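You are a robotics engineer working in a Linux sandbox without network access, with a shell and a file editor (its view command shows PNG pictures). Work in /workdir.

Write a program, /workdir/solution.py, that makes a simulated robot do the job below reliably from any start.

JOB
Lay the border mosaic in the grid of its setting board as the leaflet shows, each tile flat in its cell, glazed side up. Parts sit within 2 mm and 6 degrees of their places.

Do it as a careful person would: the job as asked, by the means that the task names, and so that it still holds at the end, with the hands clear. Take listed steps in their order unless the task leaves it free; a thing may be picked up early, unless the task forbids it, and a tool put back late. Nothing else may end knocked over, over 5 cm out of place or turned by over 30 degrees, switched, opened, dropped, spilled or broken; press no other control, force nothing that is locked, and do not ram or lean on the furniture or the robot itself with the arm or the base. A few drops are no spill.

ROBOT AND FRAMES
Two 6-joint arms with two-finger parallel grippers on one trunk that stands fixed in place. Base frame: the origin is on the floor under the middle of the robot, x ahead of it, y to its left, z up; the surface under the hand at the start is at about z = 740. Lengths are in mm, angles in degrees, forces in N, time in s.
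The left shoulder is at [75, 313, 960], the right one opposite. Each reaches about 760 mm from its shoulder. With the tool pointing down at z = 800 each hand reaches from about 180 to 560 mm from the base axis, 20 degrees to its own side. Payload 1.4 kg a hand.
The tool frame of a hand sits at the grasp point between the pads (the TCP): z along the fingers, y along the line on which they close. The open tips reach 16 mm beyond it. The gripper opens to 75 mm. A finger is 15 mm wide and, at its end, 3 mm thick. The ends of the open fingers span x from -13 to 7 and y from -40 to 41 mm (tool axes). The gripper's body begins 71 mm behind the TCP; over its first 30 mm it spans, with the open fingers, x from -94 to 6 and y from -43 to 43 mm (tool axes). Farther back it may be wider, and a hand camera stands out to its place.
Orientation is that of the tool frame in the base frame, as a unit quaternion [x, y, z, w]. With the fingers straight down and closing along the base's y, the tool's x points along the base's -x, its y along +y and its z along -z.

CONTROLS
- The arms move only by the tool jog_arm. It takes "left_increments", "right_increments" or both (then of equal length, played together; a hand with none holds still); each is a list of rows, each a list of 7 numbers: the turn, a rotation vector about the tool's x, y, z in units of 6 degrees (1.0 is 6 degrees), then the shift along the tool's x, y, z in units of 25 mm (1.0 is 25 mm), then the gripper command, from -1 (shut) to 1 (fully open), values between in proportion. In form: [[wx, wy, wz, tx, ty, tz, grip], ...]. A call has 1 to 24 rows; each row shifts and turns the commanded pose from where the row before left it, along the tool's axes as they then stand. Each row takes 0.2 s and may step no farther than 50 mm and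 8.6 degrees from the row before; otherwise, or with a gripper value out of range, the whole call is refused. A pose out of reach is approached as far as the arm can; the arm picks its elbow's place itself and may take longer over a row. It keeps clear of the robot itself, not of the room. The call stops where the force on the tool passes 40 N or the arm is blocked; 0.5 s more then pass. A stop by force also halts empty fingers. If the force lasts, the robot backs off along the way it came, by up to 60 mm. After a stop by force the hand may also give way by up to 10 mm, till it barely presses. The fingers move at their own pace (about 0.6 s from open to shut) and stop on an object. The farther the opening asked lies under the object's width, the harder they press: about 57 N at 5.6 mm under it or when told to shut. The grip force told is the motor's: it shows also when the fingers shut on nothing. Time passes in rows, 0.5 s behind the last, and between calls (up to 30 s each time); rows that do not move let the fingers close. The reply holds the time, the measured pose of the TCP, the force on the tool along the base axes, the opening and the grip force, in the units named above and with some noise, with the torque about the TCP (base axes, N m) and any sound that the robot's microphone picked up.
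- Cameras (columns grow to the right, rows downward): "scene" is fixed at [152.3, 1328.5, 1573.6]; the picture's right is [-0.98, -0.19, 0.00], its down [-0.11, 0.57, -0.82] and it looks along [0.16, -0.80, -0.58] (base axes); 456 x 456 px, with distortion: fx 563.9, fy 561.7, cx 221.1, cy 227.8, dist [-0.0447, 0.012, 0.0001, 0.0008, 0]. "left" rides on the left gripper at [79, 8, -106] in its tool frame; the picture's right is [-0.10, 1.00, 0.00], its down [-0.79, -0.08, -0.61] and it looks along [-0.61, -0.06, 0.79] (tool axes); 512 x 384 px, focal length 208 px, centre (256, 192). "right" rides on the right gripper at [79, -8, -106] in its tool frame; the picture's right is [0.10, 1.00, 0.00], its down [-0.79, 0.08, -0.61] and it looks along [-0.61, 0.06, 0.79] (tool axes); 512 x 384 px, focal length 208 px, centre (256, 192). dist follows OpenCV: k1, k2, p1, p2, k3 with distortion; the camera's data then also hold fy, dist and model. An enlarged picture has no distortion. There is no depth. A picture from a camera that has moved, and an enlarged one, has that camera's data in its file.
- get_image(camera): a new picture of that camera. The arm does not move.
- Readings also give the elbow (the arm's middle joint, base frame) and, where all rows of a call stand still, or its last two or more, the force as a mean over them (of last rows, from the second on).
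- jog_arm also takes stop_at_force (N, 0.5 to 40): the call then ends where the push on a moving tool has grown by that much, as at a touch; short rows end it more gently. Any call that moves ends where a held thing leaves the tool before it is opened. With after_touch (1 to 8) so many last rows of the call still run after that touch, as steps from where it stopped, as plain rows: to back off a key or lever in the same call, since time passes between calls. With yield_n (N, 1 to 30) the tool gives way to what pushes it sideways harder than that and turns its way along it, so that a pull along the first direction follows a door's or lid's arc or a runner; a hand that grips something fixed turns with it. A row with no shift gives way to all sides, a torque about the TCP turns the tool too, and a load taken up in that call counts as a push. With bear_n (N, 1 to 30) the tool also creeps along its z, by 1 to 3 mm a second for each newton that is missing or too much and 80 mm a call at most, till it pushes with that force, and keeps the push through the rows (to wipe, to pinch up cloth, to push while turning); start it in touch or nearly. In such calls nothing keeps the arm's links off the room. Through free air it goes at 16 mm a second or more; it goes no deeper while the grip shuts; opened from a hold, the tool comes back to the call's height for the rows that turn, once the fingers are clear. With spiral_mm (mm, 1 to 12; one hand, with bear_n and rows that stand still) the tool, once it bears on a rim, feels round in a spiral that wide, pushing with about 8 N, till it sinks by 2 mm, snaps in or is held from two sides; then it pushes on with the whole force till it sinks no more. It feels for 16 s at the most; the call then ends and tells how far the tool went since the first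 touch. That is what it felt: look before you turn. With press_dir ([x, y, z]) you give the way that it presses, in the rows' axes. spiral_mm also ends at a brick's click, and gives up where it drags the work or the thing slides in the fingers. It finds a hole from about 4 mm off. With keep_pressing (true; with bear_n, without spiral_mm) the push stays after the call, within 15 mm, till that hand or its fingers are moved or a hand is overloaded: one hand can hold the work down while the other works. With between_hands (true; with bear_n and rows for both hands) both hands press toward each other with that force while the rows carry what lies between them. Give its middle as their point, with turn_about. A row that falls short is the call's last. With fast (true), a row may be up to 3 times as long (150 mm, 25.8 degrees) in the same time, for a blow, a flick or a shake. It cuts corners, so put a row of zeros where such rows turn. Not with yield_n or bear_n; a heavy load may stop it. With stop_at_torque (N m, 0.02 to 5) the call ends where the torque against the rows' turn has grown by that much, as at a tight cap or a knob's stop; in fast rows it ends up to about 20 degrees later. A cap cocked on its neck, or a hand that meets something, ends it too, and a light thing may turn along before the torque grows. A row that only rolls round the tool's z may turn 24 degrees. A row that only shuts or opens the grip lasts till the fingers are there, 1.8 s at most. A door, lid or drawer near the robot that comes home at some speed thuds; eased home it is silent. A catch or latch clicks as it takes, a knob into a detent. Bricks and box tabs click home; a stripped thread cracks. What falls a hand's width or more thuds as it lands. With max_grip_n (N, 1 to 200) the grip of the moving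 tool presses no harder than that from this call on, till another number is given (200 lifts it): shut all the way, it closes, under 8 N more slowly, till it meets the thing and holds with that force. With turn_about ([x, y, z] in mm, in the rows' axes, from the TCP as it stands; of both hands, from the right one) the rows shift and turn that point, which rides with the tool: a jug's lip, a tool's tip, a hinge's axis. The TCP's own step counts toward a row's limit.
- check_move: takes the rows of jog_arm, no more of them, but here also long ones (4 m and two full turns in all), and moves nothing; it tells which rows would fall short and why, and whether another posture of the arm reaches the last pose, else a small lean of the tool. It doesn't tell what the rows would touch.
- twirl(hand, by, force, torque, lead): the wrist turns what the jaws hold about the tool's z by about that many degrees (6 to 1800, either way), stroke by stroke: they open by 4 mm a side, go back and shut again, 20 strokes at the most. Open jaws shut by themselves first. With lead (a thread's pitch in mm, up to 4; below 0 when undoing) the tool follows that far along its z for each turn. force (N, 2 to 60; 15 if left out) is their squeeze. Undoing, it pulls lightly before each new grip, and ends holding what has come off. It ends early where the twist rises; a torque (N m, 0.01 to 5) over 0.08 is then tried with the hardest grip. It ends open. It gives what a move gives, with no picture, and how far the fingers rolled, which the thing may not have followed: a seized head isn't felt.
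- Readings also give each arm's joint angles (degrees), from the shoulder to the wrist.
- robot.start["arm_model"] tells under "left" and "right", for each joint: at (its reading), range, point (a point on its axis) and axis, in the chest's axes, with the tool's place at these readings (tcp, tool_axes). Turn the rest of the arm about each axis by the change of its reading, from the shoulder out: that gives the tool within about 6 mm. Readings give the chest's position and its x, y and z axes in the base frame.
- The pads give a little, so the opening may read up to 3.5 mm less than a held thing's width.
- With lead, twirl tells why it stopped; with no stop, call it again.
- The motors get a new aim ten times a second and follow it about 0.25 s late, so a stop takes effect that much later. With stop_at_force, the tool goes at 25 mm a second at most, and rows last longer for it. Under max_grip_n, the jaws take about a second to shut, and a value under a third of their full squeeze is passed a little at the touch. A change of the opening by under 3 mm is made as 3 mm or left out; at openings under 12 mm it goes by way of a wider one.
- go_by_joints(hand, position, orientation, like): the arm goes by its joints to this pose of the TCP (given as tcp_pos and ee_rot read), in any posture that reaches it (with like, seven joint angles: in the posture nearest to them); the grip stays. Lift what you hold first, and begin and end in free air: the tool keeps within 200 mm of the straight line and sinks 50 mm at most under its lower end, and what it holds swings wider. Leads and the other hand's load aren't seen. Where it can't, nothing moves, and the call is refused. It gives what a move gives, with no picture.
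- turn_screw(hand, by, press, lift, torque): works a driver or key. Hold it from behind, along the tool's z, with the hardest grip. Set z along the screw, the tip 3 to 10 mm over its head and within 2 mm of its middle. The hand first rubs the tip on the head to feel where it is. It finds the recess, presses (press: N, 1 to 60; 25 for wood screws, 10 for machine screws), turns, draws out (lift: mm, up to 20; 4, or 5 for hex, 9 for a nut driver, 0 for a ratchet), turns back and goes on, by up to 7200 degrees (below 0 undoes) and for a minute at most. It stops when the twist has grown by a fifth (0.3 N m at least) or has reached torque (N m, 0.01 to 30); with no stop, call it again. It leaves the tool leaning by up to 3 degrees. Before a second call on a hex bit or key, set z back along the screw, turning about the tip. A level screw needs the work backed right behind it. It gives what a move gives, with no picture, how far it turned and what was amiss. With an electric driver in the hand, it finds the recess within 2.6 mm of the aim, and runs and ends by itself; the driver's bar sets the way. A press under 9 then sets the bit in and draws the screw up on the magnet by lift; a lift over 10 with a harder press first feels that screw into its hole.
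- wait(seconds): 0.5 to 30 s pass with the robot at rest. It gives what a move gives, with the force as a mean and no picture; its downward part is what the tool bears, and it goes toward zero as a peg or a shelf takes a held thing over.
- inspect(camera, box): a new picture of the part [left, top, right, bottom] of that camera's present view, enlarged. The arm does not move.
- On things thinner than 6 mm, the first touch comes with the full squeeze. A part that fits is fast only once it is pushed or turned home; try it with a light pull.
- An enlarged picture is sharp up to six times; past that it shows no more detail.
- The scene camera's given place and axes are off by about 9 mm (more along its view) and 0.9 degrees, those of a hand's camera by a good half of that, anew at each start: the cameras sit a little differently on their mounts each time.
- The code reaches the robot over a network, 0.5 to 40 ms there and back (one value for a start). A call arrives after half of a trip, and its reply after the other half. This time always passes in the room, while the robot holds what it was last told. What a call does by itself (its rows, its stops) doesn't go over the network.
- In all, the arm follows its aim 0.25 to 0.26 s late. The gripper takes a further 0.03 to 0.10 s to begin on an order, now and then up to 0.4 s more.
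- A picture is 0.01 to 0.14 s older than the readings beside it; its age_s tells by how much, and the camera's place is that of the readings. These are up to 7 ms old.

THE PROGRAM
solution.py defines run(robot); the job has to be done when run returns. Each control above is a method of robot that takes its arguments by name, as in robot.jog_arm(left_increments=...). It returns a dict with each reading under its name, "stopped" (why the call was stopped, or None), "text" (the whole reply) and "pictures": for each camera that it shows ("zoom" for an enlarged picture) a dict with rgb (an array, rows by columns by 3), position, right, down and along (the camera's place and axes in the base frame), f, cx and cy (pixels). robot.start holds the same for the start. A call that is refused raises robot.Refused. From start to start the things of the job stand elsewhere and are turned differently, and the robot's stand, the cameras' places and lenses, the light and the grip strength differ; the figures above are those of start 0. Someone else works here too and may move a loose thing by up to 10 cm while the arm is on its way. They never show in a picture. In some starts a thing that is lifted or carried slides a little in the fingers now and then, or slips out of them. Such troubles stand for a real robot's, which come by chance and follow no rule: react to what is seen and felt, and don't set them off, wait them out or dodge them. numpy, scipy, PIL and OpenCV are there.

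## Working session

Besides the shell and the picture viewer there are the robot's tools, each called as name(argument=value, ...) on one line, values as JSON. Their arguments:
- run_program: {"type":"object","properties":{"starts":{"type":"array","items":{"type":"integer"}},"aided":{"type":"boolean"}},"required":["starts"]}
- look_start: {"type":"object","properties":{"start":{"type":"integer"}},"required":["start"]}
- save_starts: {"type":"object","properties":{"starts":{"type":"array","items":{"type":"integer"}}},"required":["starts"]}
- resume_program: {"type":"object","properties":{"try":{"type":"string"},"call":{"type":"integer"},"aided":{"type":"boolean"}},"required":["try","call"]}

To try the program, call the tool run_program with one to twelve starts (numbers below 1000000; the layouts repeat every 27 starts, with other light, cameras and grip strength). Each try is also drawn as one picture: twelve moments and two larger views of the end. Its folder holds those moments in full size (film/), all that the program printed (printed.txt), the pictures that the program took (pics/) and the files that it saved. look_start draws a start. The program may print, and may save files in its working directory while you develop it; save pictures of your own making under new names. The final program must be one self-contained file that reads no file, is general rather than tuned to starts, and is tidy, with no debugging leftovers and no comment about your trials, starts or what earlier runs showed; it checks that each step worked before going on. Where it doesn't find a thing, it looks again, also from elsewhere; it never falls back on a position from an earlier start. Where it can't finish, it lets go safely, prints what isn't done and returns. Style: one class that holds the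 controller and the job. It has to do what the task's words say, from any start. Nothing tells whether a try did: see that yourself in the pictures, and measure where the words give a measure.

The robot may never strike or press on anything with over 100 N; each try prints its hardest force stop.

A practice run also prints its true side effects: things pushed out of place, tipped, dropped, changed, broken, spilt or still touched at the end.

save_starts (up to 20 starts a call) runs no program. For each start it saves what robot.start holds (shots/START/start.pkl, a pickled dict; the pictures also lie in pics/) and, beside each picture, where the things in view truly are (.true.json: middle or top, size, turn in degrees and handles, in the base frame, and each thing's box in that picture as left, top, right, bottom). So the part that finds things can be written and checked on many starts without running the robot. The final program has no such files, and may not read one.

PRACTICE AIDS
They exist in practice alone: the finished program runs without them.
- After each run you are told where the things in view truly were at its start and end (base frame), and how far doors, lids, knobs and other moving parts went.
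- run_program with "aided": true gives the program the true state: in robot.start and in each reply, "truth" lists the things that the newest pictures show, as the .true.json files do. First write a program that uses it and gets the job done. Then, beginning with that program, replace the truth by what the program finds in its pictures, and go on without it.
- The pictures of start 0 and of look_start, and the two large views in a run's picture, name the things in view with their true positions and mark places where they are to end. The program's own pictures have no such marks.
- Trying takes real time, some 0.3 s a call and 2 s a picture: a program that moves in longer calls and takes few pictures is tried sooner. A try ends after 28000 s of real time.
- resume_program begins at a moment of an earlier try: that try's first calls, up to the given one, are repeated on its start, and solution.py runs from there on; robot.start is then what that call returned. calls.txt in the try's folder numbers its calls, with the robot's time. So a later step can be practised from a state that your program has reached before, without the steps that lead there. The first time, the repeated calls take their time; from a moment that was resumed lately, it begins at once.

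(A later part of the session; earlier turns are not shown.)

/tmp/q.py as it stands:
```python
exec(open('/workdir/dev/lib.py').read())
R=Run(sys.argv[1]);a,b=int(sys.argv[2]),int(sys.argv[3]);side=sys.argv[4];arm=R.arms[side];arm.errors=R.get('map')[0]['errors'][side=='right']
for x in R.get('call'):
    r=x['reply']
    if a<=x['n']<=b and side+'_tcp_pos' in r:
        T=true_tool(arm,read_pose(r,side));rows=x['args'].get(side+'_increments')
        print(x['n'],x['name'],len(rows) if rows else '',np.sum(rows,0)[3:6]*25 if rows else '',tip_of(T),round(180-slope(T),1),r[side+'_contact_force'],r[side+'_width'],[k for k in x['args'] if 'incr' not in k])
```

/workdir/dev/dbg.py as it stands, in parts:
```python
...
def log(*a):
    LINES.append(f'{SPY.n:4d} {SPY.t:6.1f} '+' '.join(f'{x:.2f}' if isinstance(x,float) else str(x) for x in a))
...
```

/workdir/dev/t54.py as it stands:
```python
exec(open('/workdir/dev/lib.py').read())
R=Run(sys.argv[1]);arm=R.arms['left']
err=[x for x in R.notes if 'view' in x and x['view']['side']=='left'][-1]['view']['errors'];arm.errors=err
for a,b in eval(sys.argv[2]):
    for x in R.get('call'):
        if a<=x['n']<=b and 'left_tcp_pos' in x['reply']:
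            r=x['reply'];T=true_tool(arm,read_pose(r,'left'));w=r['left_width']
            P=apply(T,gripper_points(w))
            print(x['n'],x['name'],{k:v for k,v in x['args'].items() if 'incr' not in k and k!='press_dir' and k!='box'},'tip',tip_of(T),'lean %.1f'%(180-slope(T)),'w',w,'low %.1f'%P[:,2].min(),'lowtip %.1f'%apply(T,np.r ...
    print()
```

```bash
cd /workdir && sed -n '/^1276/,/^1445/p' runs/028_start30/log.txt | grep -v "hypo\|truth\|-- adv" | cut -c1-130; sed -n '/^1494/,/^1529/p' runs/028_start30/log.txt | cut -c1-130
```

```text
1276 1340.6 TILE pencil [638.38 306.11 742.56  97.46] None
1276 1340.6    sag 10
1276 1340.6 DRAG left 20.00 [-110.    0.    0.]
1280 1347.3    match [-3.  6.] 0.79 0.59
1283 1349.7    match [ 0.  -1.5] 0.73 0.46
1284 1349.7    locate [-1.27 -0.69  1.4  -0.37  0.06  1.26] 0.76
1287 1355.7    touch [639.58 309.81 756.98] [-4.0, 0.3, 5.4]
1288 1357.8    touch [641.1  310.32 756.27] [-5.6, -0.6, 6.6]
1289 1359.9    touch [641.3  310.42 756.57] [-2.5, -0.2, 7.2]
1290 1364.6    rub to [566.21 309.3  740.83] [5.9, 0.0, 4.8]
1291 1367.0    rub to [525.41 310.11 740.78] [5.4, -0.6, 3.6]
1298 1375.3 TILE pencil [632.82 309.06 742.56  97.46] None
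1298 1375.3    sag 10
1298 1375.3 DRAG left 20.00 [-110.    0.    0.]
1301 1379.1    match [1.5 3. ] 0.78 0.55
1302 1379.1    locate [-1.17 -0.38  1.28 -0.31  0.05  0.97] 0.68
1305 1384.7    touch [637.68 311.56 756.67] [-2.6, -0.6, 6.1]
1306 1386.8    touch [638.51 312.13 756.68] [-6.0, 0.5, 5.8]
1307 1391.5    rub to [566.94 311.16 740.56] [5.8, 0.3, 5.8]
1308 1393.8    rub to [522.28 311.84 740.59] [6.4, -0.2, 5.8]
1314 1400.4    sag 10
1314 1400.4 DRAG left 20.00 [-110.    0.    0.]
1317 1404.1    match [1.5 1.5] 0.80 0.58
1318 1404.1    locate [-0.57 -0.52  1.7  -0.29  0.07  0.99] 0.67
1321 1410.0    touch [640.04 312.08 756.69] [-0.1, -0.4, 5.8]
1322 1412.1    touch [640.49 312.67 756.69] [-2.9, 0.2, 6.4]
1323 1416.8    rub to [569.37 311.86 740.76] [7.7, 0.4, 6.3]
1324 1419.1    rub to [524.14 311.76 740.49] [6.2, 0.0, 5.2]
1330 1425.8 TILE pencil [638.72 309.9  742.56  97.46] None
1330 1425.8    sag 10
1330 1425.8 DRAG left 20.00 [-110.    0.    0.]
1334 1430.9    match [1.5 6. ] 0.79 0.59
1335 1430.9    locate [-2.87 -0.38  2.72 -0.44  0.08  1.08] 0.64
1338 1437.1    touch [644.24 312.75 757.11] [-4.4, 0.0, 5.0]
1339 1439.2    touch [645.   313.01 756.71] [-3.5, 0.3, 7.3]
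1340 1443.9    rub to [572.98 311.78 740.69] [7.2, 0.4, 6.7]
1341 1446.2    rub to [527.34 312.25 740.8 ] [5.7, 0.4, 4.4]
1348 1453.8 TILE pencil [638.81 313.17 742.56  97.46] None
1348 1453.8    sag 10
1348 1453.8 DRAG left 20.00 [-110.    0.    0.]
1351 1457.6    match [1.5 1.5] 0.78 0.54
1352 1457.6    locate [-0.17 -0.42  1.64 -0.29  0.08  0.93] 0.71
1355 1463.4    touch [643.5  315.42 756.9 ] [0.0, -0.7, 6.9]
1356 1465.5    touch [644.33 315.55 756.81] [-5.4, 0.7, 5.4]
1357 1470.3    rub to [572.23 315.05 740.58] [6.7, -0.5, 6.3]
1358 1472.6    rub to [528.36 314.74 740.7 ] [5.7, -0.7, 4.6]
1365 1480.5    sag 10
1365 1480.5 DRAG left 20.00 [-129.9   75.     0. ]
1369 1485.3    match [1.5 1.5] 0.78 0.59
1370 1485.3    locate [-0.63 -0.21  2.11 -0.35  0.16  0.89] 0.67
1373 1491.3    touch [647.41 316.14 756.84] [-2.1, -0.2, 5.7]
1374 1493.4    touch [648.54 317.21 756.81] [-2.9, -0.8, 6.6]
1376 1500.3    rub to [552.83 382.86 741.41] [5.8, -3.4, 4.6]
1377 1502.6    rub to [511.94 396.41 741.1 ] [5.8, -1.4, 4.5]
1383 1509.2 TROUBLE Trouble the pencil isn't where it was
1386 1514.0 SEARCH pencil [514.71 390.31 742.56] pencil [630.21 339.31 742.56  95.29] 0.70
1389 1522.2 FOUND pencil [635.49 339.7  739.31] 98.46 5.69 1.38
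1389 1522.2 TILE pencil [633.18 340.69 742.56  98.46] None
1389 1522.2    sag 10
1389 1522.2 DRAG left 20.00 [-110.    0.    0.]
1392 1533.4    locate [-1.84  1.25  1.95 -0.26  0.11 -0.42] 0.72
1395 1539.0    touch [635.3  340.59 756.83] [-4.4, -1.4, 5.7]
1396 1541.1    touch [636.06 340.89 756.73] [1.2, -0.8, 6.4]
1397 1545.9    rub to [564.22 340.05 740.61] [7.7, 0.0, 3.8]
1398 1548.2    rub to [518.21 340.66 740.61] [6.0, 0.7, 4.2]
1404 1556.1 SEARCH pencil [522.33 338.48 742.56] pencil [634.33 339.31 742.56  97.46] 0.90
1407 1563.9 FOUND pencil [636.05 339.95 743.03] 97.67 0.97 1.36
1407 1563.9 TILE pencil [636.17 339.78 742.56  97.67] None
1407 1563.9    sag 10
1407 1563.9 DRAG left 20.00 [-110.    0.    0.]
1411 1574.8    locate [-0.42  0.53  2.1  -0.27  0.08  0.03] 0.70
1414 1580.4    touch [638.69 339.93 756.76] [-3.3, -0.5, 6.5]
1415 1582.5    touch [639.45 340.48 756.66] [1.9, -1.3, 7.1]
1416 1587.2    rub to [569.59 340.2  740.46] [7.2, 0.6, 5.9]
1417 1589.8    rub to [520.43 340.05 740.84] [6.0, -0.5, 4.4]
1423 1597.7 SEARCH pencil [525.85 339.03 742.56] pencil [638.35 340.53 742.56  97.46] 0.89
1426 1605.5 FOUND pencil [640.36 341.77 743.31] 97.55 1.13 1.36
1426 1605.5    sag 10
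1426 1605.5 DRAG left 20.00 [-110.    0.    0.]
1430 1616.6    locate [ 0.41  0.18  2.57 -0.35  0.11  0.11] 0.69
1433 1622.0    touch [645.56 342.4  756.88] [0.9, -1.6, 6.5]
1434 1624.1    touch [645.87 342.6  756.78] [-4.8, -0.2, 6.3]
1435 1628.9    rub to [563.23 344.75 754.48] [5.6, -0.4, 6.7]
1436 1630.8    rub to [530.49 342.37 754.64] [5.2, 0.7, 5.7]
1442 1638.1 SEARCH pencil [530.66 341.38 742.56] pencil [509.96 343.28 742.56  95.29] 0.89
1494 1716.7 TILE pencil [634.17  26.8  742.56  80.13] None
1494 1716.7    sag 10
1494 1716.7 DRAG left 35.00 [-106.07  106.07    0.  ]
1498 1720.3    match [1.5 0. ] 0.76 0.52
1499 1720.3    locate [-1.59 -1.14 -2.64 -0.02  0.   -0.67] 0.62
1502 1726.0    touch [642.79  22.82 757.91] [-3.4, 1.8, 4.8]
1503 1728.1    touch [645.09  22.4  757.57] [-0.1, -0.5, 5.6]
1505 1734.8    rub to [561.43 118.77 753.84] [2.6, -3.2, 8.0]
1506 1736.7    rub to [535.94 130.67 754.17] [3.2, -1.2, 5.6]
1510 1740.7 -- advance pencil
1513 1744.6 TILE pencil [530.15 134.56 742.56  77.97] (6.5, 0, 12)
1517 1748.1    match [0.  4.5] 0.76 0.68
1518 1748.1    locate [-0.63  1.55 -1.16  0.04 -0.03  0.24] 0.42
1524 1753.8    gripped 13.20 of 12.00 [ 0.29 -0.61  0.51  0.03  0.11  0.14]
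1526 1755.6 TROUBLE Trouble the pencil wasn't gripped by its sides
1526 1755.6 -- advance pencil
1529 1760.4 SEARCH pencil [528.51 138.77 742.56] pencil on its side [529.1  133.47 742.56  77.86] 0.86
```

```bash
cd /workdir && python /tmp/q.py 028_start30 1278 1297 left | cut -c1-170; python /tmp/q.py 028_start30 1427 1440 left | cut -c1-170;  python /tmp/q.py 028_start30 1514 1526 left | cut -c1-170
```

```text
1278 wait   [636.22 304.53 784.23] 19.7 [-3.3, -0.4, 0.1] 39.6 ['seconds']
1279 wait   [636.32 304.53 784.23] 19.7 [-3.0, 0.1, 0.1] 39.6 ['seconds']
1281 jog_arm 3 [ 7.85 -0.17 -2.42] [636.1  312.89 787.75] 19.7 [2.0, -0.7, 2.1] 39.6 []
1282 wait   [636.   312.89 787.75] 19.7 [0.2, -0.8, 0.7] 39.6 ['seconds']
1285 jog_arm 1 [0. 0. 0.] [635.67 312.91 785.65] 19.9 [-1.4, -0.4, -0.6] 0.0 []
1286 jog_arm 3 [-4.07 -7.54 20.32] [636.24 309.15 765.37] 20.0 [-4.1, 0.8, 1.1] 0.0 []
1287 jog_arm 8 [0. 0. 0.] [639.58 309.81 756.98] 20.6 [-4.0, 0.3, 5.4] 0.0 ['bear_n', 'press_dir', 'keep_pressing']
1288 jog_arm 8 [0. 0. 0.] [641.1  310.32 756.27] 21.0 [-5.6, -0.6, 6.6] 0.0 ['bear_n', 'press_dir', 'keep_pressing']
1289 jog_arm 8 [0. 0. 0.] [641.3  310.42 756.57] 21.0 [-2.5, -0.2, 7.2] 0.0 ['bear_n', 'press_dir', 'keep_pressing']
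1290 jog_arm 21 [   3.66 -102.95  -42.85] [566.21 309.3  740.83] 29.3 [5.9, 0.0, 4.8] 0.0 ['bear_n', 'press_dir', 'keep_pressing']
1291 jog_arm 9 [  1.9  -31.57 -18.88] [525.41 310.11 740.78] 28.4 [5.4, -0.6, 3.6] 0.0 ['bear_n', 'press_dir', 'keep_pressing']
1292 jog_arm 3 [  0.42  10.03 -17.36] [496.8  311.52 743.25] 21.2 [0.7, 0.7, -1.2] 0.0 []
1293 jog_arm 3 [  0.47   7.79 -18.48] [492.75 311.79 761.2 ] 20.0 [3.4, -0.1, -1.7] 0.0 []
1294 jog_arm 2 [  1.05  18.16 -45.87] [491.96 311.2  809.77] 20.1 [0.1, 0.0, -1.9] 0.0 []
1295 jog_arm 5 [-15.44  52.97 -40.04] [529.15 298.26 865.14] 0.3 [-7.9, 0.5, -0.7] 74.9 []
1296 wait   [529.47 297.84 865.63] 0.4 [-3.6, 0.3, -0.4] 74.9 ['seconds']
1297 wait   [529.57 297.84 865.63] 0.4 [-3.3, 0.4, -0.4] 74.9 ['seconds']
1427 jog_arm 4 [11.74 24.57 15.  ] [641.42 340.76 786.04] 20.1 [7.1, -0.2, -1.4] 44.9 []
1428 wait   [639.82 341.74 784.15] 19.8 [3.4, -0.4, -0.7] 39.9 ['seconds']
1429 wait   [639.82 341.84 784.15] 19.8 [2.8, -0.1, -1.1] 39.9 ['seconds']
1431 jog_arm 1 [0. 0. 0.] [639.49 341.5  783.04] 19.7 [-3.0, -0.1, 0.4] 0.0 []
1432 jog_arm 2 [-0.62 -5.94 18.08] [642.11 340.59 766.67] 19.9 [-3.8, 0.2, 1.2] 0.0 []
1433 jog_arm 8 [0. 0. 0.] [645.56 342.4  756.88] 21.0 [0.9, -1.6, 6.5] 0.0 ['bear_n', 'press_dir', 'keep_pressing']
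1434 jog_arm 8 [0. 0. 0.] [645.87 342.6  756.78] 21.0 [-4.8, -0.2, 6.3] 0.0 ['bear_n', 'press_dir', 'keep_pressing']
1435 jog_arm 21 [   8.78 -102.76  -42.59] [563.23 344.75 754.48] 27.4 [5.6, -0.4, 6.7] 0.0 ['bear_n', 'press_dir', 'keep_pressing']
1436 jog_arm 7 [ -0.31 -25.68 -14.25] [530.49 342.37 754.64] 26.5 [5.2, 0.7, 5.7] 0.0 ['bear_n', 'press_dir', 'keep_pressing']
1437 jog_arm 3 [  0.71   9.45 -17.67] [505.74 340.67 757.7 ] 20.2 [-0.5, -0.3, -1.9] 0.0 []
1438 jog_arm 3 [  0.53   7.45 -18.61] [505.13 340.4  777.26] 20.0 [-0.3, 1.1, -1.6] 0.0 []
1439 jog_arm 1 [  0.66  12.26 -30.92] [503.28 341.27 812.77] 20.1 [-1.4, 0.4, -2.2] 0.0 []
1440 jog_arm 14 [-37.14   5.7  -62.44] [519.96 338.99 881.6 ] 10.4 [-6.9, -0.6, -1.9] 74.2 []
1514 jog_arm 3 [-1.02 -5.06 96.38] [529.76 135.97 764.13] 0.7 [6.8, -3.9, -1.0] 45.9 []
1515 wait   [530.29 135.79 764.42] 0.6 [4.4, -2.0, -0.7] 28.1 ['seconds']
1516 wait   [530.07 136.12 764.13] 0.7 [1.6, 0.2, -0.2] 28.1 ['seconds']
1519 jog_arm 1 [ 3.77 -2.27 -0.36] [527.33 140.23 763.31] 0.4 [6.3, -3.0, -0.6] 28.1 []
1520 jog_arm 2 [ 0.11  0.96 15.42] [529.73 139.77 749.66] 0.3 [-4.8, 1.3, 1.4] 28.1 []
1521 jog_arm 1 [ 0.16 -0.74  1.32] [529.65 139.25 749.24] 0.4 [0.4, -0.2, 0.7] 28.1 []
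1522 jog_arm 1 [ 0.54 -0.74  1.02] [528.29 140.6  746.48] 0.1 [1.8, -0.2, 0.4] 28.1 []
1523 jog_arm 1 [-0.2   0.49 -1.05] [528.76 139.9  748.29] 0.2 [-6.8, 2.6, 1.3] 28.1 []
1524 jog_arm 1 [0. 0. 0.] [528.27 140.67 747.38] 0.1 [-3.6, 2.1, -0.4] 13.2 ['max_grip_n']
1525 jog_arm 1 [0. 0. 0.] [528.97 140.95 748.09] 0.1 [0.6, 0.2, -0.1] 28.1 []
1526 jog_arm 3 [  0.33   0.59 -20.  ] [529.11 140.87 766.47] 0.1 [0.3, 0.0, -1.3] 28.1 []
```

```bash
cd /workdir && cat > /tmp/dr.py <<'EOF'
import glob,re
for f in sorted(glob.glob('runs/0[12]*/log.txt')):
    if '027_start29' in f: continue
    L=open(f).read().split('\n');tile=''
    for i,l in enumerate(L):
        if ' TILE ' in l: tile=l.split('TILE ')[1][:60]
        if ' DRAG ' in l:
            zs=[]
            for k in L[i+1:i+25]:
                if 'advance' in k or 'TILE' in k: break
                if ' touch ' in k or 'rub to' in k: zs.append(float(k.split('[')[1].split(']')[0].split()[2]))
            if zs: print(f.split('/')[1],l.split()[0],tile,l.split('DRAG')[1],'drop %.1f'%(zs[0]-zs[-1]))
EOF
python /tmp/dr.py | cut -c1-170
```

```text
012_start0 147 lozenge [669.15 501.12  14.55] moved [1.96 4.21] None  left 35.00 [-129.9  -75.     0. ] drop 0.0
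012_start0 171 lozenge [540.82 426.18  14.55] moved [15.35 -1.87] (3.5, 0,   left 0.00 [-28.28 -28.28   0.  ] drop 0.0
015_start4 372 white corner [211.27 189.05 -77.02] moved [-3.66  1.17] None  left 35.00 [ 34.64 -20.     0.  ] drop -0.1
015_start4 576 yellow corner [ 210.68  381.5  -179.37] moved [-0.16 -0.01]   left 20.00 [95.26 55.    0.  ] drop 0.1
015_start4 588 yellow corner [ 227.8   459.8  -137.23] moved [-75.14  23.31  left 0.00 [75.  0.  0.] drop -0.2
015_start4 674 yellow corner [ 232.29 -243.4   -28.85] moved [ 3.88 -0.63]   right 0.00 [110.   0.   0.] drop 0.0
015_start4 690 yellow corner [ 215.51  387.1  -179.37] moved [-2.21 -0.33]   left 20.00 [77.78 77.78  0.  ] drop -6.1
015_start4 702 yellow corner [ 215.51  387.1  -179.37] moved [-2.21 -0.33]   left 20.00 [110.   0.   0.] drop 3.6
015_start4 765 yellow corner [ 232.66 -244.64  -28.85] moved [2.13 4.63] No  right 0.00 [110.   0.   0.] drop -0.6
015_start4 799 yellow corner [ 232.66 -244.64  -28.85] moved [2.13 4.63] No  right 0.00 [110.   0.   0.] drop 0.1
015_start4 845 yellow corner [ 232.66 -244.64  -28.85] moved [2.13 4.63] No  right 0.00 [110.   0.   0.] drop -0.2
015_start4 881 yellow corner [ 232.66 -244.64  -28.85] moved [2.13 4.63] No  right 0.00 [110.   0.   0.] drop -1.0
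015_start4 908 yellow corner [ 232.66 -244.64  -28.85] moved [2.13 4.63] No  right 0.00 [110.   0.   0.] drop -1.1
015_start4 943 yellow corner [ 232.66 -244.64  -28.85] moved [2.13 4.63] No  right 0.00 [110.   0.   0.] drop -1.5
015_start4 988 yellow corner [ 232.66 -244.64  -28.85] moved [2.13 4.63] No  right 0.00 [110.   0.   0.] drop -0.9
015_start4 1022 yellow corner [ 232.66 -244.64  -28.85] moved [2.13 4.63] No  right 0.00 [110.   0.   0.] drop -0.1
015_start4 1049 yellow corner [ 232.66 -244.64  -28.85] moved [2.13 4.63] No  right 0.00 [110.   0.   0.] drop 0.7
015_start4 1083 yellow corner [ 232.66 -244.64  -28.85] moved [2.13 4.63] No  right 0.00 [110.   0.   0.] drop 1.3
015_start4 1128 yellow corner [ 232.66 -244.64  -28.85] moved [2.13 4.63] No  right 0.00 [110.   0.   0.] drop 2.2
015_start4 1162 yellow corner [ 232.66 -244.64  -28.85] moved [2.13 4.63] No  right 0.00 [110.   0.   0.] drop 0.9
015_start4 1189 yellow corner [ 232.66 -244.64  -28.85] moved [2.13 4.63] No  right 0.00 [110.   0.   0.] drop 0.1
015_start4 1225 yellow corner [ 232.66 -244.64  -28.85] moved [2.13 4.63] No  right 0.00 [110.   0.   0.] drop 0.0
019_start10 172 lozenge [-64.75 911.17 164.92] moved [-8.36 16.21] None  left 35.00 [ -75.  -129.9    0. ] drop 0.7
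019_start10 223 lozenge [-129.35  725.63  164.92] moved [  2.9  -46.64] None  left 0.00 [-28.28 -28.28   0.  ] drop -0.9
019_start10 286 lozenge [-155.7   695.97  164.92] moved [-5.57  3.13] None  left 0.00 [40.  0.  0.] drop 1.6
019_start10 350 lozenge [-111.04  695.02  160.07] moved [-2.84  2.05] None  left 0.00 [40.  0.  0.] drop 1.7
019_start10 417 lozenge [-67.67 694.4  160.07] moved [-1.14  2.38] None  left 0.00 [40.  0.  0.] drop 1.9
019_start10 498 lozenge [-23.88 692.96 155.22] moved [-0.71  1.56] None  left 0.00 [-40.   0.   0.] drop -1.7
019_start10 551 lozenge [-62.36 695.14 155.22] moved [-1.48  5.18] None  left 0.00 [40.  0.  0.] drop 1.6
019_start10 573 lozenge [-17.41 693.54 155.22] moved [0.45 1.4 ] None  left 0.00 [-40.   0.   0.] drop 0.8
019_start10 584 lozenge [-17.41 693.54 155.22] moved [0.45 1.4 ] None  left 0.00 [40.  0.  0.] drop 0.3
019_start10 597 lozenge [-17.41 693.54 155.22] moved [0.45 1.4 ] None  left 0.00 [-40.   0.   0.] drop 0.2
019_start10 608 lozenge [-17.41 693.54 155.22] moved [0.45 1.4 ] None  left 0.00 [40.  0.  0.] drop -0.0
019_start10 621 lozenge [-17.41 693.54 155.22] moved [0.45 1.4 ] None  left 0.00 [-40.   0.   0.] drop -0.4
019_start10 633 lozenge [-17.41 693.54 155.22] moved [0.45 1.4 ] None  left 0.00 [40.  0.  0.] drop 1.0
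019_start10 645 lozenge [-17.41 693.54 155.22] moved [0.45 1.4 ] None  left 0.00 [-40.   0.   0.] drop -0.4
019_start10 656 lozenge [-17.41 693.54 155.22] moved [0.45 1.4 ] None  left 0.00 [34.64 20.    0.  ] drop 1.0
019_start10 706 lozenge [ -5.28 719.58 150.37] moved [-3.14  5.7 ] None  left 0.00 [-28.28 -28.28   0.  ] drop -1.4
019_start10 718 lozenge [ -5.28 719.58 150.37] moved [-3.14  5.7 ] None  left 0.00 [-38.64  10.35   0.  ] drop 0.5
019_start10 730 lozenge [ -5.28 719.58 150.37] moved [-3.14  5.7 ] None  left 0.00 [40.  0.  0.] drop 0.5
019_start10 742 lozenge [ -5.28 719.58 150.37] moved [-3.14  5.7 ] None  left 0.00 [-40.   0.   0.] drop 0.5
019_start10 753 lozenge [ -5.28 719.58 150.37] moved [-3.14  5.7 ] None  left 0.00 [40.  0.  0.] drop 0.6
019_start10 764 lozenge [ -5.28 719.58 150.37] moved [-3.14  5.7 ] None  left 0.00 [-40.   0.   0.] drop 1.0
019_start10 775 lozenge [ -5.28 719.58 150.37] moved [-3.14  5.7 ] None  left 0.00 [40.  0.  0.] drop 2.0
019_start10 787 lozenge [ -5.28 719.58 150.37] moved [-3.14  5.7 ] None  left 0.00 [-38.64 -10.35   0.  ] drop 0.6
019_start10 799 lozenge [ -5.28 719.58 150.37] moved [-3.14  5.7 ] None  left 0.00 [40.  0.  0.] drop 1.8
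019_start4 252 white corner [212.18 188.6  -77.02] moved [-1.48  0.22] None  left 35.00 [ 34.64 -20.     0.  ] drop -0.1
019_start4 674 yellow corner [ 209.33  381.48 -179.37] moved [-1.54 -0.48]   left 20.00 [95.26 55.    0.  ] drop 1.3
019_start4 862 yellow corner [ 227.24  461.05 -131.21] moved [-0.56  1.12]   left 0.00 [75.  0.  0.] drop 0.5
021_start10 174 lozenge upside down [-81.21 908.58 743.44  38.51] None  left 35.00 [  28.47 -106.25    0.  ] drop 3.9
021_start10 396 white corner [620.68 349.37 731.7  157.32] None  left 20.00 [-106.25   28.47    0.  ] drop -0.5
021_start10 420 white corner [503.85 376.24 730.17 152.26] None  left 0.00 [ 0. 40.  0.] drop -0.2
021_start10 443 white corner [506.46 410.91 730.29 151.48] None  left 0.00 [-38.64  10.35   0.  ] drop -0.9
021_start10 467 white corner [462.5  423.99 730.97 148.19] None  left 0.00 [-38.64  10.35   0.  ] drop -0.5
021_start10 492 white corner [417.25 436.48 731.95 144.79] None  left 0.00 [-38.64  10.35   0.  ] drop -0.6
021_start10 584 white corner [-199.37  797.51  738.87   66.23] None  left 20.00 [ 106.07 -106.07    0.  ] drop 6.1
021_start10 998 white corner on its side [114.23 614.87 761.59 -46.44] None  left 0.00 [106.07 106.07   0.  ] drop 54.6
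022_start0 418 lozenge [671.57 503.7  738.76  14.55] None  left 35.00 [-106.07 -106.07    0.  ] drop 3.5
022_start0 772 white corner on its side [340.11  66.1  738.76 130.87] None  left 0.00 [-20.   -34.64   0.  ] drop 11.7
022_start0 817 white corner on its side [312.72  48.4  738.76 126.2 ] None  left 0.00 [40.  0.  0.] drop 27.7
022_start0 1013 white corner on its side [309.1   47.78 738.76 125.11] None  left 0.00 [40.  0.  0.] drop 22.8
022_start0 1080 white corner on its side [317.21  53.85 738.76 124.85] None  left 0.00 [-20.   -34.64   0.  ] drop 28.9
023_start12 87 lozenge [ 701.65 -118.18  737.95  164.92] None  right 35.00 [-106.07 -106.07    0.  ] drop -1.8
023_start12 187 lozenge [742.82 469.57 737.95 101.86] None  left 45.00 [-144.89   38.82    0.  ] drop 14.4
023_start12 259 lozenge [746.   469.   737.95 101.86] None  left 50.00 [-144.89  -38.82    0.  ] drop 4.7
023_start12 753 yellow corner [714.69 386.79 737.95   6.02] None  left 35.00 [-129.9   75.     0. ] drop 2.8
023_start12 1265 narrow bar [470.57 178.34 755.87 -89.92] None  left 0.00 [-150.    0.    0.] drop 24.4
023_start12 1785 pencil [584.64 -97.56 737.95  86.63] None  right 20.00 [-95.26 -55.     0.  ] drop 1.8
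023_start12 1801 pencil [ 466.99 -160.93  737.95   86.63] None  right 0.00 [ 0. 40.  0.] drop 0.2
023_start12 1813 pencil [ 466.99 -121.34  737.95   86.63] None  right 0.00 [ -0. -40.   0.] drop 0.4
023_start12 1827 pencil [622.54 331.75 737.95  84.46] None  left 20.00 [-106.07  106.07    0.  ] drop 1.4
023_start12 1932 pencil [684.15 127.29 737.95 121.28] None  left 35.00 [-75.  129.9   0. ] drop 3.0
023_start12 1983 pencil [ 467.52 -166.81  737.95   86.63] None  right 0.00 [ 0. 40.  0.] drop 0.0
023_start12 1995 pencil [ 467.14 -127.66  737.95   86.63] None  right 0.00 [ -0. -40.   0.] drop 0.3
023_start12 2008 pencil [ 467.14 -127.66  737.95   86.63] None  right 0.00 [ 0. 40.  0.] drop 0.3
023_start12 2021 pencil [ 467.14 -127.66  737.95   86.63] None  right 0.00 [ -0. -40.   0.] drop 0.3
023_start12 2034 pencil [ 465.37 -176.42  737.95   86.63] None  right 0.00 [ 0. 40.  0.] drop 0.0
023_start12 2046 pencil [ 466.44 -134.7   737.95   86.63] None  right 0.00 [ -0. -40.   0.] drop -0.1
023_start12 2059 pencil [ 464.46 -179.86  737.95   86.63] None  right 0.00 [ 0. 40.  0.] drop 0.4
023_start12 2071 pencil [ 465.91 -139.91  737.95   86.63] None  right 0.00 [ -0. -40.   0.] drop -0.2
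023_start12 2084 pencil [ 462.74 -185.63  737.95   86.63] None  right 0.00 [ 0. 40.  0.] drop 0.0
023_start12 2102 pencil [ 462.74 -185.63  737.95   86.63] None  right 0.00 [ 0. 40.  0.] drop -0.3
023_start12 2129 pencil [ 463.68 -104.76  737.95   86.63] (6.5, 20, 12)  right 0.00 [ -0. -40.   0.] drop 0.5
023_start12 2144 pencil [ 463.4  -151.45  737.95   85.57] None  right 0.00 [ -0. -40.   0.] drop 0.1
023_start12 2159 pencil [ 463.4  -151.45  737.95   85.57] None  right 0.00 [ -0. -40.   0.] drop 0.2
023_start12 2173 pencil [ 461.43 -240.2   737.95   85.04] None  right 0.00 [ -0. -40.   0.] drop -0.1
023_start12 2187 pencil [ 460.6  -280.28  737.95   84.81] None  right 0.00 [ 0. 40.  0.] drop -0.2
023_start12 2200 pencil [ 462.83 -243.36  737.95   84.55] None  right 0.00 [ -0. -40.   0.] drop -0.1
023_start12 2214 pencil [ 462.92 -283.65  737.95   84.25] None  right 0.00 [ -0. -40.   0.] drop 0.1
023_start12 2228 pencil [ 463.   -326.2   737.95   83.88] None  right 0.00 [ -0. -40.   0.] drop 0.2
023_start12 2241 pencil [ 464.1  -359.65  737.95   84.04] None  right 0.00 [ -0. -40.   0.] drop 0.1
023_start12 2255 pencil [ 465.14 -398.63  737.95   83.9 ] None  right 0.00 [ 0. 40.  0.] drop 0.4
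023_start12 2268 pencil [ 469.62 -362.91  737.95   83.81] None  right 0.00 [ -0. -40.   0.] drop 0.7
023_start4 164 lozenge [ 529.12 -118.36  742.57  116.41] None  right 0.00 [-38.64 -10.35   0.  ] drop 0.7
023_start4 177 lozenge [ 477.56 -127.39  742.57  111.56] None  right 0.00 [-38.64  10.35   0.  ] drop 0.5
023_start4 191 lozenge [ 431.54 -116.68  742.57  111.56] None  right 0.00 [40.  0.  0.] drop -0.5
023_start4 205 lozenge [ 471.27 -113.12  742.57  111.56] None  right 0.00 [-38.64 -10.35   0.  ] drop 0.8
023_start4 218 lozenge [ 422.76 -124.4   742.57  111.56] None  right 0.00 [40.  0.  0.] drop 0.6
023_start4 231 lozenge [ 422.76 -124.4   742.57  111.56] None  right 0.00 [-40.   0.   0.] drop 0.0
023_start4 244 lozenge [ 422.76 -124.4   742.57  111.56] None  right 0.00 [40.  0.  0.] drop -0.6
023_start4 257 lozenge [ 422.76 -124.4   742.57  111.56] None  right 0.00 [-40.   0.   0.] drop 0.1
023_start4 271 lozenge [ 422.76 -124.4   742.57  111.56] None  right 0.00 [40.  0.  0.] drop -0.5
023_start4 288 lozenge [ 447.82 -121.36  742.57  106.71] None  right 0.00 [-40.   0.   0.] drop -0.2
023_start4 302 lozenge [ 447.82 -121.36  742.57  106.71] None  right 0.00 [40.  0.  0.] drop -0.2
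023_start4 320 lozenge [ 442.43 -120.26  742.57  106.71] None  right 0.00 [40.  0.  0.] drop -0.1
023_start4 333 lozenge [ 481.76 -117.65  742.57  106.71] None  right 0.00 [-40.   0.   0.] drop 0.3
023_start4 346 lozenge [ 481.76 -117.65  742.57  106.71] None  right 0.00 [40.  0.  0.] drop 0.4
023_start4 359 lozenge [ 481.76 -117.65  742.57  106.71] None  right 0.00 [-38.64 -10.35   0.  ] drop 0.2
023_start4 372 lozenge [ 481.76 -117.65  742.57  106.71] None  right 0.00 [40.  0.  0.] drop -0.2
023_start4 385 lozenge [ 481.76 -117.65  742.57  106.71] None  right 0.00 [-40.   0.   0.] drop 0.1
023_start4 399 lozenge [ 481.76 -117.65  742.57  106.71] None  right 0.00 [40.  0.  0.] drop -0.4
023_start4 413 lozenge [ 453.31 -119.92  742.57  101.86] None  right 0.00 [-40.   0.   0.] drop 0.4
023_start4 645 white corner [210.44 187.07 742.57 -77.02] None  left 20.00 [ 34.64 -20.     0.  ] drop 0.2
023_start4 767 white corner [ 250.12 -341.47  742.57  -83.04] None  right 0.00 [ 55.   -95.26   0.  ] drop -0.2
023_start4 781 white corner [ 300.03 -422.64  742.57  -89.06] None  right 0.00 [40.  0.  0.] drop -0.3
023_start4 793 white corner [ 333.15 -420.83  742.57  -89.06] None  right 0.00 [40.  0.  0.] drop -0.3
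023_start4 807 white corner [ 368.26 -420.57  742.57  -89.06] None  right 0.00 [-38.64  10.35   0.  ] drop 0.6
023_start4 820 white corner [ 324.01 -407.83  742.57  -95.08] None  right 0.00 [40.  0.  0.] drop -0.3
023_start4 833 white corner [ 360.73 -406.92  742.57  -95.08] None  right 0.00 [-10.35  38.64   0.  ] drop 0.7
023_start4 846 white corner [ 354.64 -368.06  742.57  -95.08] None  right 0.00 [-28.28 -28.28   0.  ] drop -0.2
023_start4 859 white corner [ 325.52 -399.37  742.57  -95.08] None  right 0.00 [40.  0.  0.] drop -0.5
023_start4 871 white corner [ 356.36 -398.33  742.57  -95.08] None  right 0.00 [-10.35  38.64   0.  ] drop 0.5
023_start4 884 white corner [ 348.11 -358.22  742.57 -101.1 ] None  right 0.00 [-20.   -34.64   0.  ] drop 0.0
023_start4 897 white corner [ 348.11 -358.22  742.57 -101.1 ] None  right 0.00 [40.  0.  0.] drop 0.0
023_start4 910 white corner [ 348.11 -358.22  742.57 -101.1 ] None  right 0.00 [-10.35  38.64   0.  ] drop 0.1
023_start4 923 white corner [ 348.11 -358.22  742.57 -101.1 ] None  right 0.00 [-20.   -34.64   0.  ] drop -0.0
023_start4 936 white corner [ 348.11 -358.22  742.57 -101.1 ] None  right 0.00 [10.35 38.64  0.  ] drop 0.0
023_start4 948 white corner [ 348.4  -353.21  742.57 -101.1 ] None  right 0.00 [-20.   -34.64   0.  ] drop -0.2
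023_start4 961 white corner [ 328.23 -389.55  742.57 -101.1 ] None  right 0.00 [20.   34.64  0.  ] drop -0.2
023_start4 973 white corner [ 346.8  -358.69  742.57 -101.1 ] None  right 0.00 [-20.   -34.64   0.  ] drop -0.4
023_start4 986 white corner [ 346.8  -358.69  742.57 -101.1 ] None  right 0.00 [40.  0.  0.] drop -0.0
023_start4 999 white corner [ 356.33 -392.98  742.57 -101.1 ] None  right 0.00 [-10.35  38.64   0.  ] drop 0.0
023_start4 1012 white corner [ 356.33 -392.98  742.57 -101.1 ] None  right 0.00 [-20.   -34.64   0.  ] drop -0.8
023_start4 1027 white corner [ 327.36 -389.16  742.57 -101.1 ] None  right 0.00 [20.   34.64  0.  ] drop -0.2
023_start4 1039 white corner [ 345.39 -358.15  742.57 -101.1 ] None  right 0.00 [-20.   -34.64   0.  ] drop -0.2
023_start4 1056 white corner [ 326.16 -392.97  742.57 -101.1 ] None  right 0.00 [40.  0.  0.] drop -0.5
023_start4 1069 white corner [ 359.72 -391.92  742.57 -101.1 ] None  right 0.00 [-10.35  38.64   0.  ] drop 0.4
023_start4 1082 white corner [ 353.58 -351.86  742.57 -101.1 ] None  right 0.00 [-20.   -34.64   0.  ] drop 0.0
023_start4 1095 white corner [ 332.92 -388.03  742.57 -101.1 ] None  right 0.00 [10.35 38.64  0.  ] drop -0.6
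023_start4 1107 white corner [ 332.92 -388.03  742.57 -101.1 ] None  right 0.00 [-10.35 -38.64   0.  ] drop -0.5
023_start4 1120 white corner [ 332.92 -388.03  742.57 -101.1 ] None  right 0.00 [10.35 38.64  0.  ] drop -0.2
023_start4 1132 white corner [ 346.84 -353.82  742.57 -107.12] None  right 0.00 [-20.   -34.64   0.  ] drop -0.0
023_start4 1157 white corner [ 327.34 -389.44  742.57 -107.12] None  right 0.00 [40.  0.  0.] drop 0.5
023_start4 1170 white corner [ 327.34 -389.44  742.57 -107.12] None  right 0.00 [-20.    34.64   0.  ] drop 0.7
023_start4 1183 white corner [ 345.37 -353.36  742.57 -107.12] None  right 0.00 [-10.35 -38.64   0.  ] drop 0.2
023_start4 1196 white corner [ 345.37 -353.36  742.57 -107.12] None  right 0.00 [20.   34.64  0.  ] drop 0.2
023_start4 1209 white corner [ 345.37 -353.36  742.57 -107.12] None  right 0.00 [-28.28 -28.28   0.  ] drop 0.1
023_start4 1235 white corner [ 326.2  -395.67  742.57 -107.12] None  right 0.00 [40.  0.  0.] drop -0.5
023_start4 1247 white corner [ 354.79 -393.6   742.57 -107.12] None  right 0.00 [-10.35  38.64   0.  ] drop 0.2
023_start4 1260 white corner [ 354.79 -393.6   742.57 -107.12] None  right 0.00 [-10.35 -38.64   0.  ] drop -0.2
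023_start4 1281 white corner [ 334.51 -392.2   742.57 -107.12] None  right 0.00 [20.   34.64  0.  ] drop -0.2
023_start4 1293 white corner [ 352.41 -360.55  742.57 -107.12] None  right 0.00 [-20.   -34.64   0.  ] drop -0.4
023_start4 1307 white corner [ 352.41 -360.55  742.57 -107.12] None  right 0.00 [40.  0.  0.] drop -0.4
023_start4 1319 white corner [ 367.89 -397.18  742.57 -107.12] None  right 0.00 [-38.64  10.35   0.  ] drop -0.3
023_start4 1332 white corner [ 367.89 -397.18  742.57 -107.12] None  right 0.00 [40.  0.  0.] drop -0.7
023_start4 1345 white corner [ 359.74 -382.3   742.57 -107.12] None  right 0.00 [-10.35  38.64   0.  ] drop 0.2
024_start12 142 lozenge [743.47 467.87 738.16 101.86] None  left 45.00 [-144.89   38.82    0.  ] drop 15.5
024_start12 239 lozenge [ 689.33 -127.7   738.16  169.25] None  right 35.00 [-144.89  -38.82    0.  ] drop 12.5
024_start12 344 lozenge [ 712.94 -110.02  738.16  169.77] None  right 35.00 [-144.89  -38.82    0.  ] drop -0.0
024_start12 446 lozenge [748.64 468.29 738.16 106.71] None  left 45.00 [-144.89  -38.82    0.  ] drop 14.1
024_start12 500 lozenge [748.64 468.29 738.16 106.71] None  left 45.00 [-106.25  -28.47    0.  ] drop 12.5
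024_start12 809 white corner [ 346.91 -182.18  736.93 -135.76] None  right 0.00 [20.   34.64  0.  ] drop 0.1
024_start12 865 white corner [ 360.52 -149.69  738.16 -142.72] None  right 0.00 [-38.64  10.35   0.  ] drop 0.3
024_start12 1196 yellow corner [714.37 386.41 738.16   6.02] None  left 35.00 [-129.9   75.     0. ] drop 3.1
024_start12 1780 narrow bar [459.3  -87.15 738.16 140.97] None  right 0.00 [-38.64  10.35   0.  ] drop 0.4
024_start12 2252 pencil [622.6  330.73 738.16  84.46] None  left 20.00 [-106.07  106.07    0.  ] drop 13.8
024_start12 2273 pencil [631.17 342.55 738.16  85.75] None  left 20.00 [-129.9   75.     0. ] drop 12.1
024_start12 2330 pencil [686.51 126.   738.16 119.12] None  left 35.00 [-75.  129.9   0. ] drop 3.2
024_start4 529 white corner [210.46 187.02 742.33 -77.02] None  left 20.00 [ 34.64 -20.     0.  ] drop -0.2
025_start12 92 lozenge [ 703.04 -112.17  738.15  174.62] None  right 35.00 [-106.07 -106.07    0.  ] drop 3.1
025_start12 190 lozenge [745.91 471.19 738.15 101.86] None  left 55.00 [-144.89   38.82    0.  ] drop 5.8
025_start12 706 yellow corner [486.06 438.78 738.15  90.31] None  left 0.00 [ -0. -75.   0.] drop 0.1
025_start12 797 yellow corner [714.69 389.11 738.15   6.02] None  left 35.00 [-144.89   38.82    0.  ] drop 2.9
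025_start12 1826 pencil [685.55 129.93 738.15 121.28] None  left 35.00 [-75.  129.9   0. ] drop 3.2
025_start12 2147 narrow bar [474.38  23.27 761.4   90.95] None  left 0.00 [ -75.  -129.9    0. ] drop 33.1
025_start12 2173 pencil [514.62 221.86 758.45 -88.68] None  left 20.00 [106.25  28.47   0.  ] drop 29.7
026_start39 98 lozenge [ 704.06 -113.96  739.08  169.77] None  right 35.00 [-106.07 -106.07    0.  ] drop 3.1
026_start39 172 lozenge [743.66 471.35 739.08 101.86] None  left 50.00 [-106.07  106.07    0.  ] drop 4.2
026_start39 716 yellow corner [714.23 389.15 739.08   6.02] None  left 35.00 [-150.    0.    0.] drop 3.3
026_start39 736 yellow corner [548.71 392.02 739.08   6.02] None  left 0.00 [-64.95  37.5    0.  ] drop 0.4
026_start39 1527 pencil [685.68 129.77 739.08 121.28] None  left 35.00 [-75.  129.9   0. ] drop 3.7
026_start5 1682 narrow bar [226.72 -27.93 744.69  77.37] (6.5, -10, 16)  right 0.00 [40.  0.  0.] drop 0.0
027_start28 611 yellow corner [595.68 666.76 739.44 108.38] None  left 35.00 [-129.9  -75.     0. ] drop 3.3
027_start28 929 narrow bar [668.06  20.06 739.44   9.27] None  left 35.00 [-144.89   38.82    0.  ] drop 3.3
027_start28 1002 narrow bar [683.23 -84.44 739.44   0.  ] None  right 35.00 [-144.89  -38.82    0.  ] drop 3.6
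028_start30 1061 narrow bar [713.78 430.86 742.56 159.16] None  left 35.00 [-150.    0.    0.] drop 4.4
028_start30 1276 pencil [638.38 306.11 742.56  97.46] None  left 20.00 [-110.    0.    0.] drop 16.2
028_start30 1298 pencil [632.82 309.06 742.56  97.46] None  left 20.00 [-110.    0.    0.] drop 16.1
028_start30 1314 pencil [632.82 309.06 742.56  97.46] None  left 20.00 [-110.    0.    0.] drop 16.2
028_start30 1330 pencil [638.72 309.9  742.56  97.46] None  left 20.00 [-110.    0.    0.] drop 16.3
028_start30 1348 pencil [638.81 313.17 742.56  97.46] None  left 20.00 [-110.    0.    0.] drop 16.2
028_start30 1365 pencil [638.81 313.17 742.56  97.46] None  left 20.00 [-129.9   75.     0. ] drop 15.7
028_start30 1389 pencil [633.18 340.69 742.56  98.46] None  left 20.00 [-110.    0.    0.] drop 16.2
028_start30 1407 pencil [636.17 339.78 742.56  97.67] None  left 20.00 [-110.    0.    0.] drop 15.9
028_start30 1426 pencil [636.17 339.78 742.56  97.67] None  left 20.00 [-110.    0.    0.] drop 2.2
028_start30 1494 pencil [634.17  26.8  742.56  80.13] None  left 35.00 [-106.07  106.07    0.  ] drop 3.7
028_start33 1168 pencil [656.21 534.74 741.52 108.29] None  left 35.00 [-144.89  -38.82    0.  ] drop 4.0
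```

```bash
cd /workdir && python dev/t54.py 028_start30 "[(1540,1552),(1566,1576),(1591,1603)]" | cut -c1-150 | sed "s/{'bear_n': 4, 'keep_pressing': True}/bear/"
```

```text
1540 jog_arm {} tip [527.43 135.46 746.04] lean 0.1 w 29.7 low 746.0 lowtip 746.0 [1.4, -0.8, -2.2]
1541 jog_arm {} tip [527.06 136.33 747.92] lean 0.2 w 29.7 low 747.8 lowtip 747.8 [4.3, -0.9, -1.1]
1542 jog_arm {'max_grip_n': 30} tip [527.39 135.86 750.3 ] lean 0.4 w 13.2 low 750.2 lowtip 750.2 [7.1, -3.1, 0.7]
1543 jog_arm {} tip [467.65 380.95 790.86] lean 59.7 w 13.2 low 782.5 lowtip 782.5 [-5.4, -3.7, 1.4]
1544 jog_arm {} tip [467.53 380.06 768.25] lean 59.6 w 13.2 low 760.0 lowtip 760.0 [1.4, 1.9, -0.8]
1545 jog_arm {} tip [469.76 380.32 760.49] lean 60.4 w 13.2 low 752.1 lowtip 752.1 [-1.1, -0.9, 0.1]
1546 jog_arm bear tip [470.79 377.98 752.17] lean 62.0 w 12.9 low 743.8 lowtip 743.8 [-3.3, -2.7, 5.5]
1547 jog_arm bear tip [471.58 376.28 751.57] lean 63.0 w 12.9 low 743.0 lowtip 743.0 [-2.2, 0.1, 5.6]
1548 jog_arm bear tip [471.66 376.08 751.37] lean 63.3 w 12.9 low 742.8 lowtip 742.8 [-1.7, -0.6, 5.9]
1549 jog_arm {} tip [472.21 374.7  753.74] lean 64.2 w 19.5 low 742.1 lowtip 742.1 [-3.3, -1.9, 7.2]
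1550 jog_arm {} tip [465.44 398.24 754.53] lean 64.1 w 19.8 low 742.3 lowtip 742.7 [0.8, -3.5, 3.6]
1551 jog_arm {} tip [462.9  402.22 760.42] lean 61.5 w 20.1 low 748.9 lowtip 748.9 [5.7, 5.5, -3.5]
1552 jog_arm {} tip [462.21 403.41 779.53] lean 61.3 w 20.1 low 768.1 lowtip 768.1 [3.5, 3.3, -2.2]

1566 jog_arm {} tip [475.38 371.56 744.91] lean 0.2 w 30.0 low 744.8 lowtip 744.8 [2.6, 0.7, -1.0]
1567 jog_arm {} tip [474.76 370.49 747.9 ] lean 0.2 w 30.0 low 747.8 lowtip 747.8 [5.4, 0.8, -2.0]
1568 jog_arm {'max_grip_n': 30} tip [474.51 370.69 748.67] lean 0.4 w 13.2 low 748.6 lowtip 748.6 [-6.1, -1.0, 0.0]
1569 jog_arm {} tip [469.33 370.02 770.04] lean 59.7 w 13.2 low 761.7 lowtip 761.7 [-3.2, -4.2, 1.8]
1570 jog_arm {} tip [469.36 369.26 760.13] lean 60.3 w 13.2 low 751.8 lowtip 751.8 [-4.7, -3.8, 1.7]
1571 jog_arm bear tip [470.33 366.7  751.28] lean 62.1 w 12.9 low 742.9 lowtip 742.9 [-3.1, -2.4, 4.1]
1572 jog_arm bear tip [470.96 365.9  751.07] lean 62.8 w 12.9 low 742.6 lowtip 742.6 [-2.4, -1.0, 6.0]
1573 jog_arm {} tip [471.76 364.23 754.12] lean 63.9 w 19.5 low 742.5 lowtip 742.5 [0.2, 1.8, 5.1]
1574 jog_arm {} tip [463.53 386.64 754.32] lean 63.7 w 19.8 low 742.5 lowtip 742.5 [-1.4, -5.2, 4.7]
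1575 jog_arm {} tip [461.23 391.84 763.61] lean 61.7 w 20.1 low 752.0 lowtip 752.0 [2.5, 2.2, -0.7]
1576 jog_arm {} tip [460.77 393.02 782.03] lean 61.2 w 20.1 low 770.6 lowtip 770.6 [3.9, 2.1, -2.4]

1591 jog_arm {} tip [473.83 360.86 746.34] lean 0.3 w 30.0 low 746.3 lowtip 746.3 [5.8, 1.5, -2.6]
1592 jog_arm {} tip [475.76 361.17 748.44] lean 0.2 w 30.0 low 748.4 lowtip 748.4 [-3.0, -0.9, -0.1]
1593 jog_arm {} tip [473.89 360.33 748.39] lean 0.1 w 30.0 low 748.4 lowtip 748.4 [5.9, 0.4, -0.8]
1594 jog_arm {'max_grip_n': 30} tip [474.94 361.36 750.06] lean 0.3 w 12.9 low 750.0 lowtip 750.0 [3.4, 0.7, 1.6]
1595 jog_arm {} tip [467.61 380.46 766.41] lean 59.9 w 12.9 low 758.2 lowtip 758.2 [-2.8, -1.2, 0.1]
1596 jog_arm {} tip [468.78 379.05 760.16] lean 60.4 w 12.9 low 751.9 lowtip 751.9 [4.1, 4.0, -4.0]
1597 jog_arm bear tip [471.31 377.72 752.5 ] lean 61.9 w 12.9 low 744.1 lowtip 744.1 [0.4, 0.5, 3.2]
1598 jog_arm bear tip [472.01 376.62 752.03] lean 63.0 w 12.9 low 743.6 lowtip 743.6 [-2.0, -1.7, 5.0]
1599 jog_arm bear tip [472.4  376.12 751.78] lean 63.5 w 12.9 low 743.2 lowtip 743.2 [-1.1, 0.8, 5.6]
1600 jog_arm {} tip [472.84 375.13 753.5 ] lean 63.9 w 19.5 low 741.9 lowtip 741.9 [-2.1, -0.6, 6.4]
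1601 jog_arm {} tip [463.77 397.36 754.01] lean 64.0 w 19.5 low 742.1 lowtip 742.3 [-0.8, -5.9, 5.0]
1602 jog_arm {} tip [460.73 402.15 762.7 ] lean 61.7 w 20.1 low 751.1 lowtip 751.1 [3.3, 3.3, -1.5]
1603 jog_arm {} tip [461.15 401.85 781.47] lean 61.4 w 20.1 low 770.0 lowtip 770.0 [5.3, 5.7, -2.8]
```

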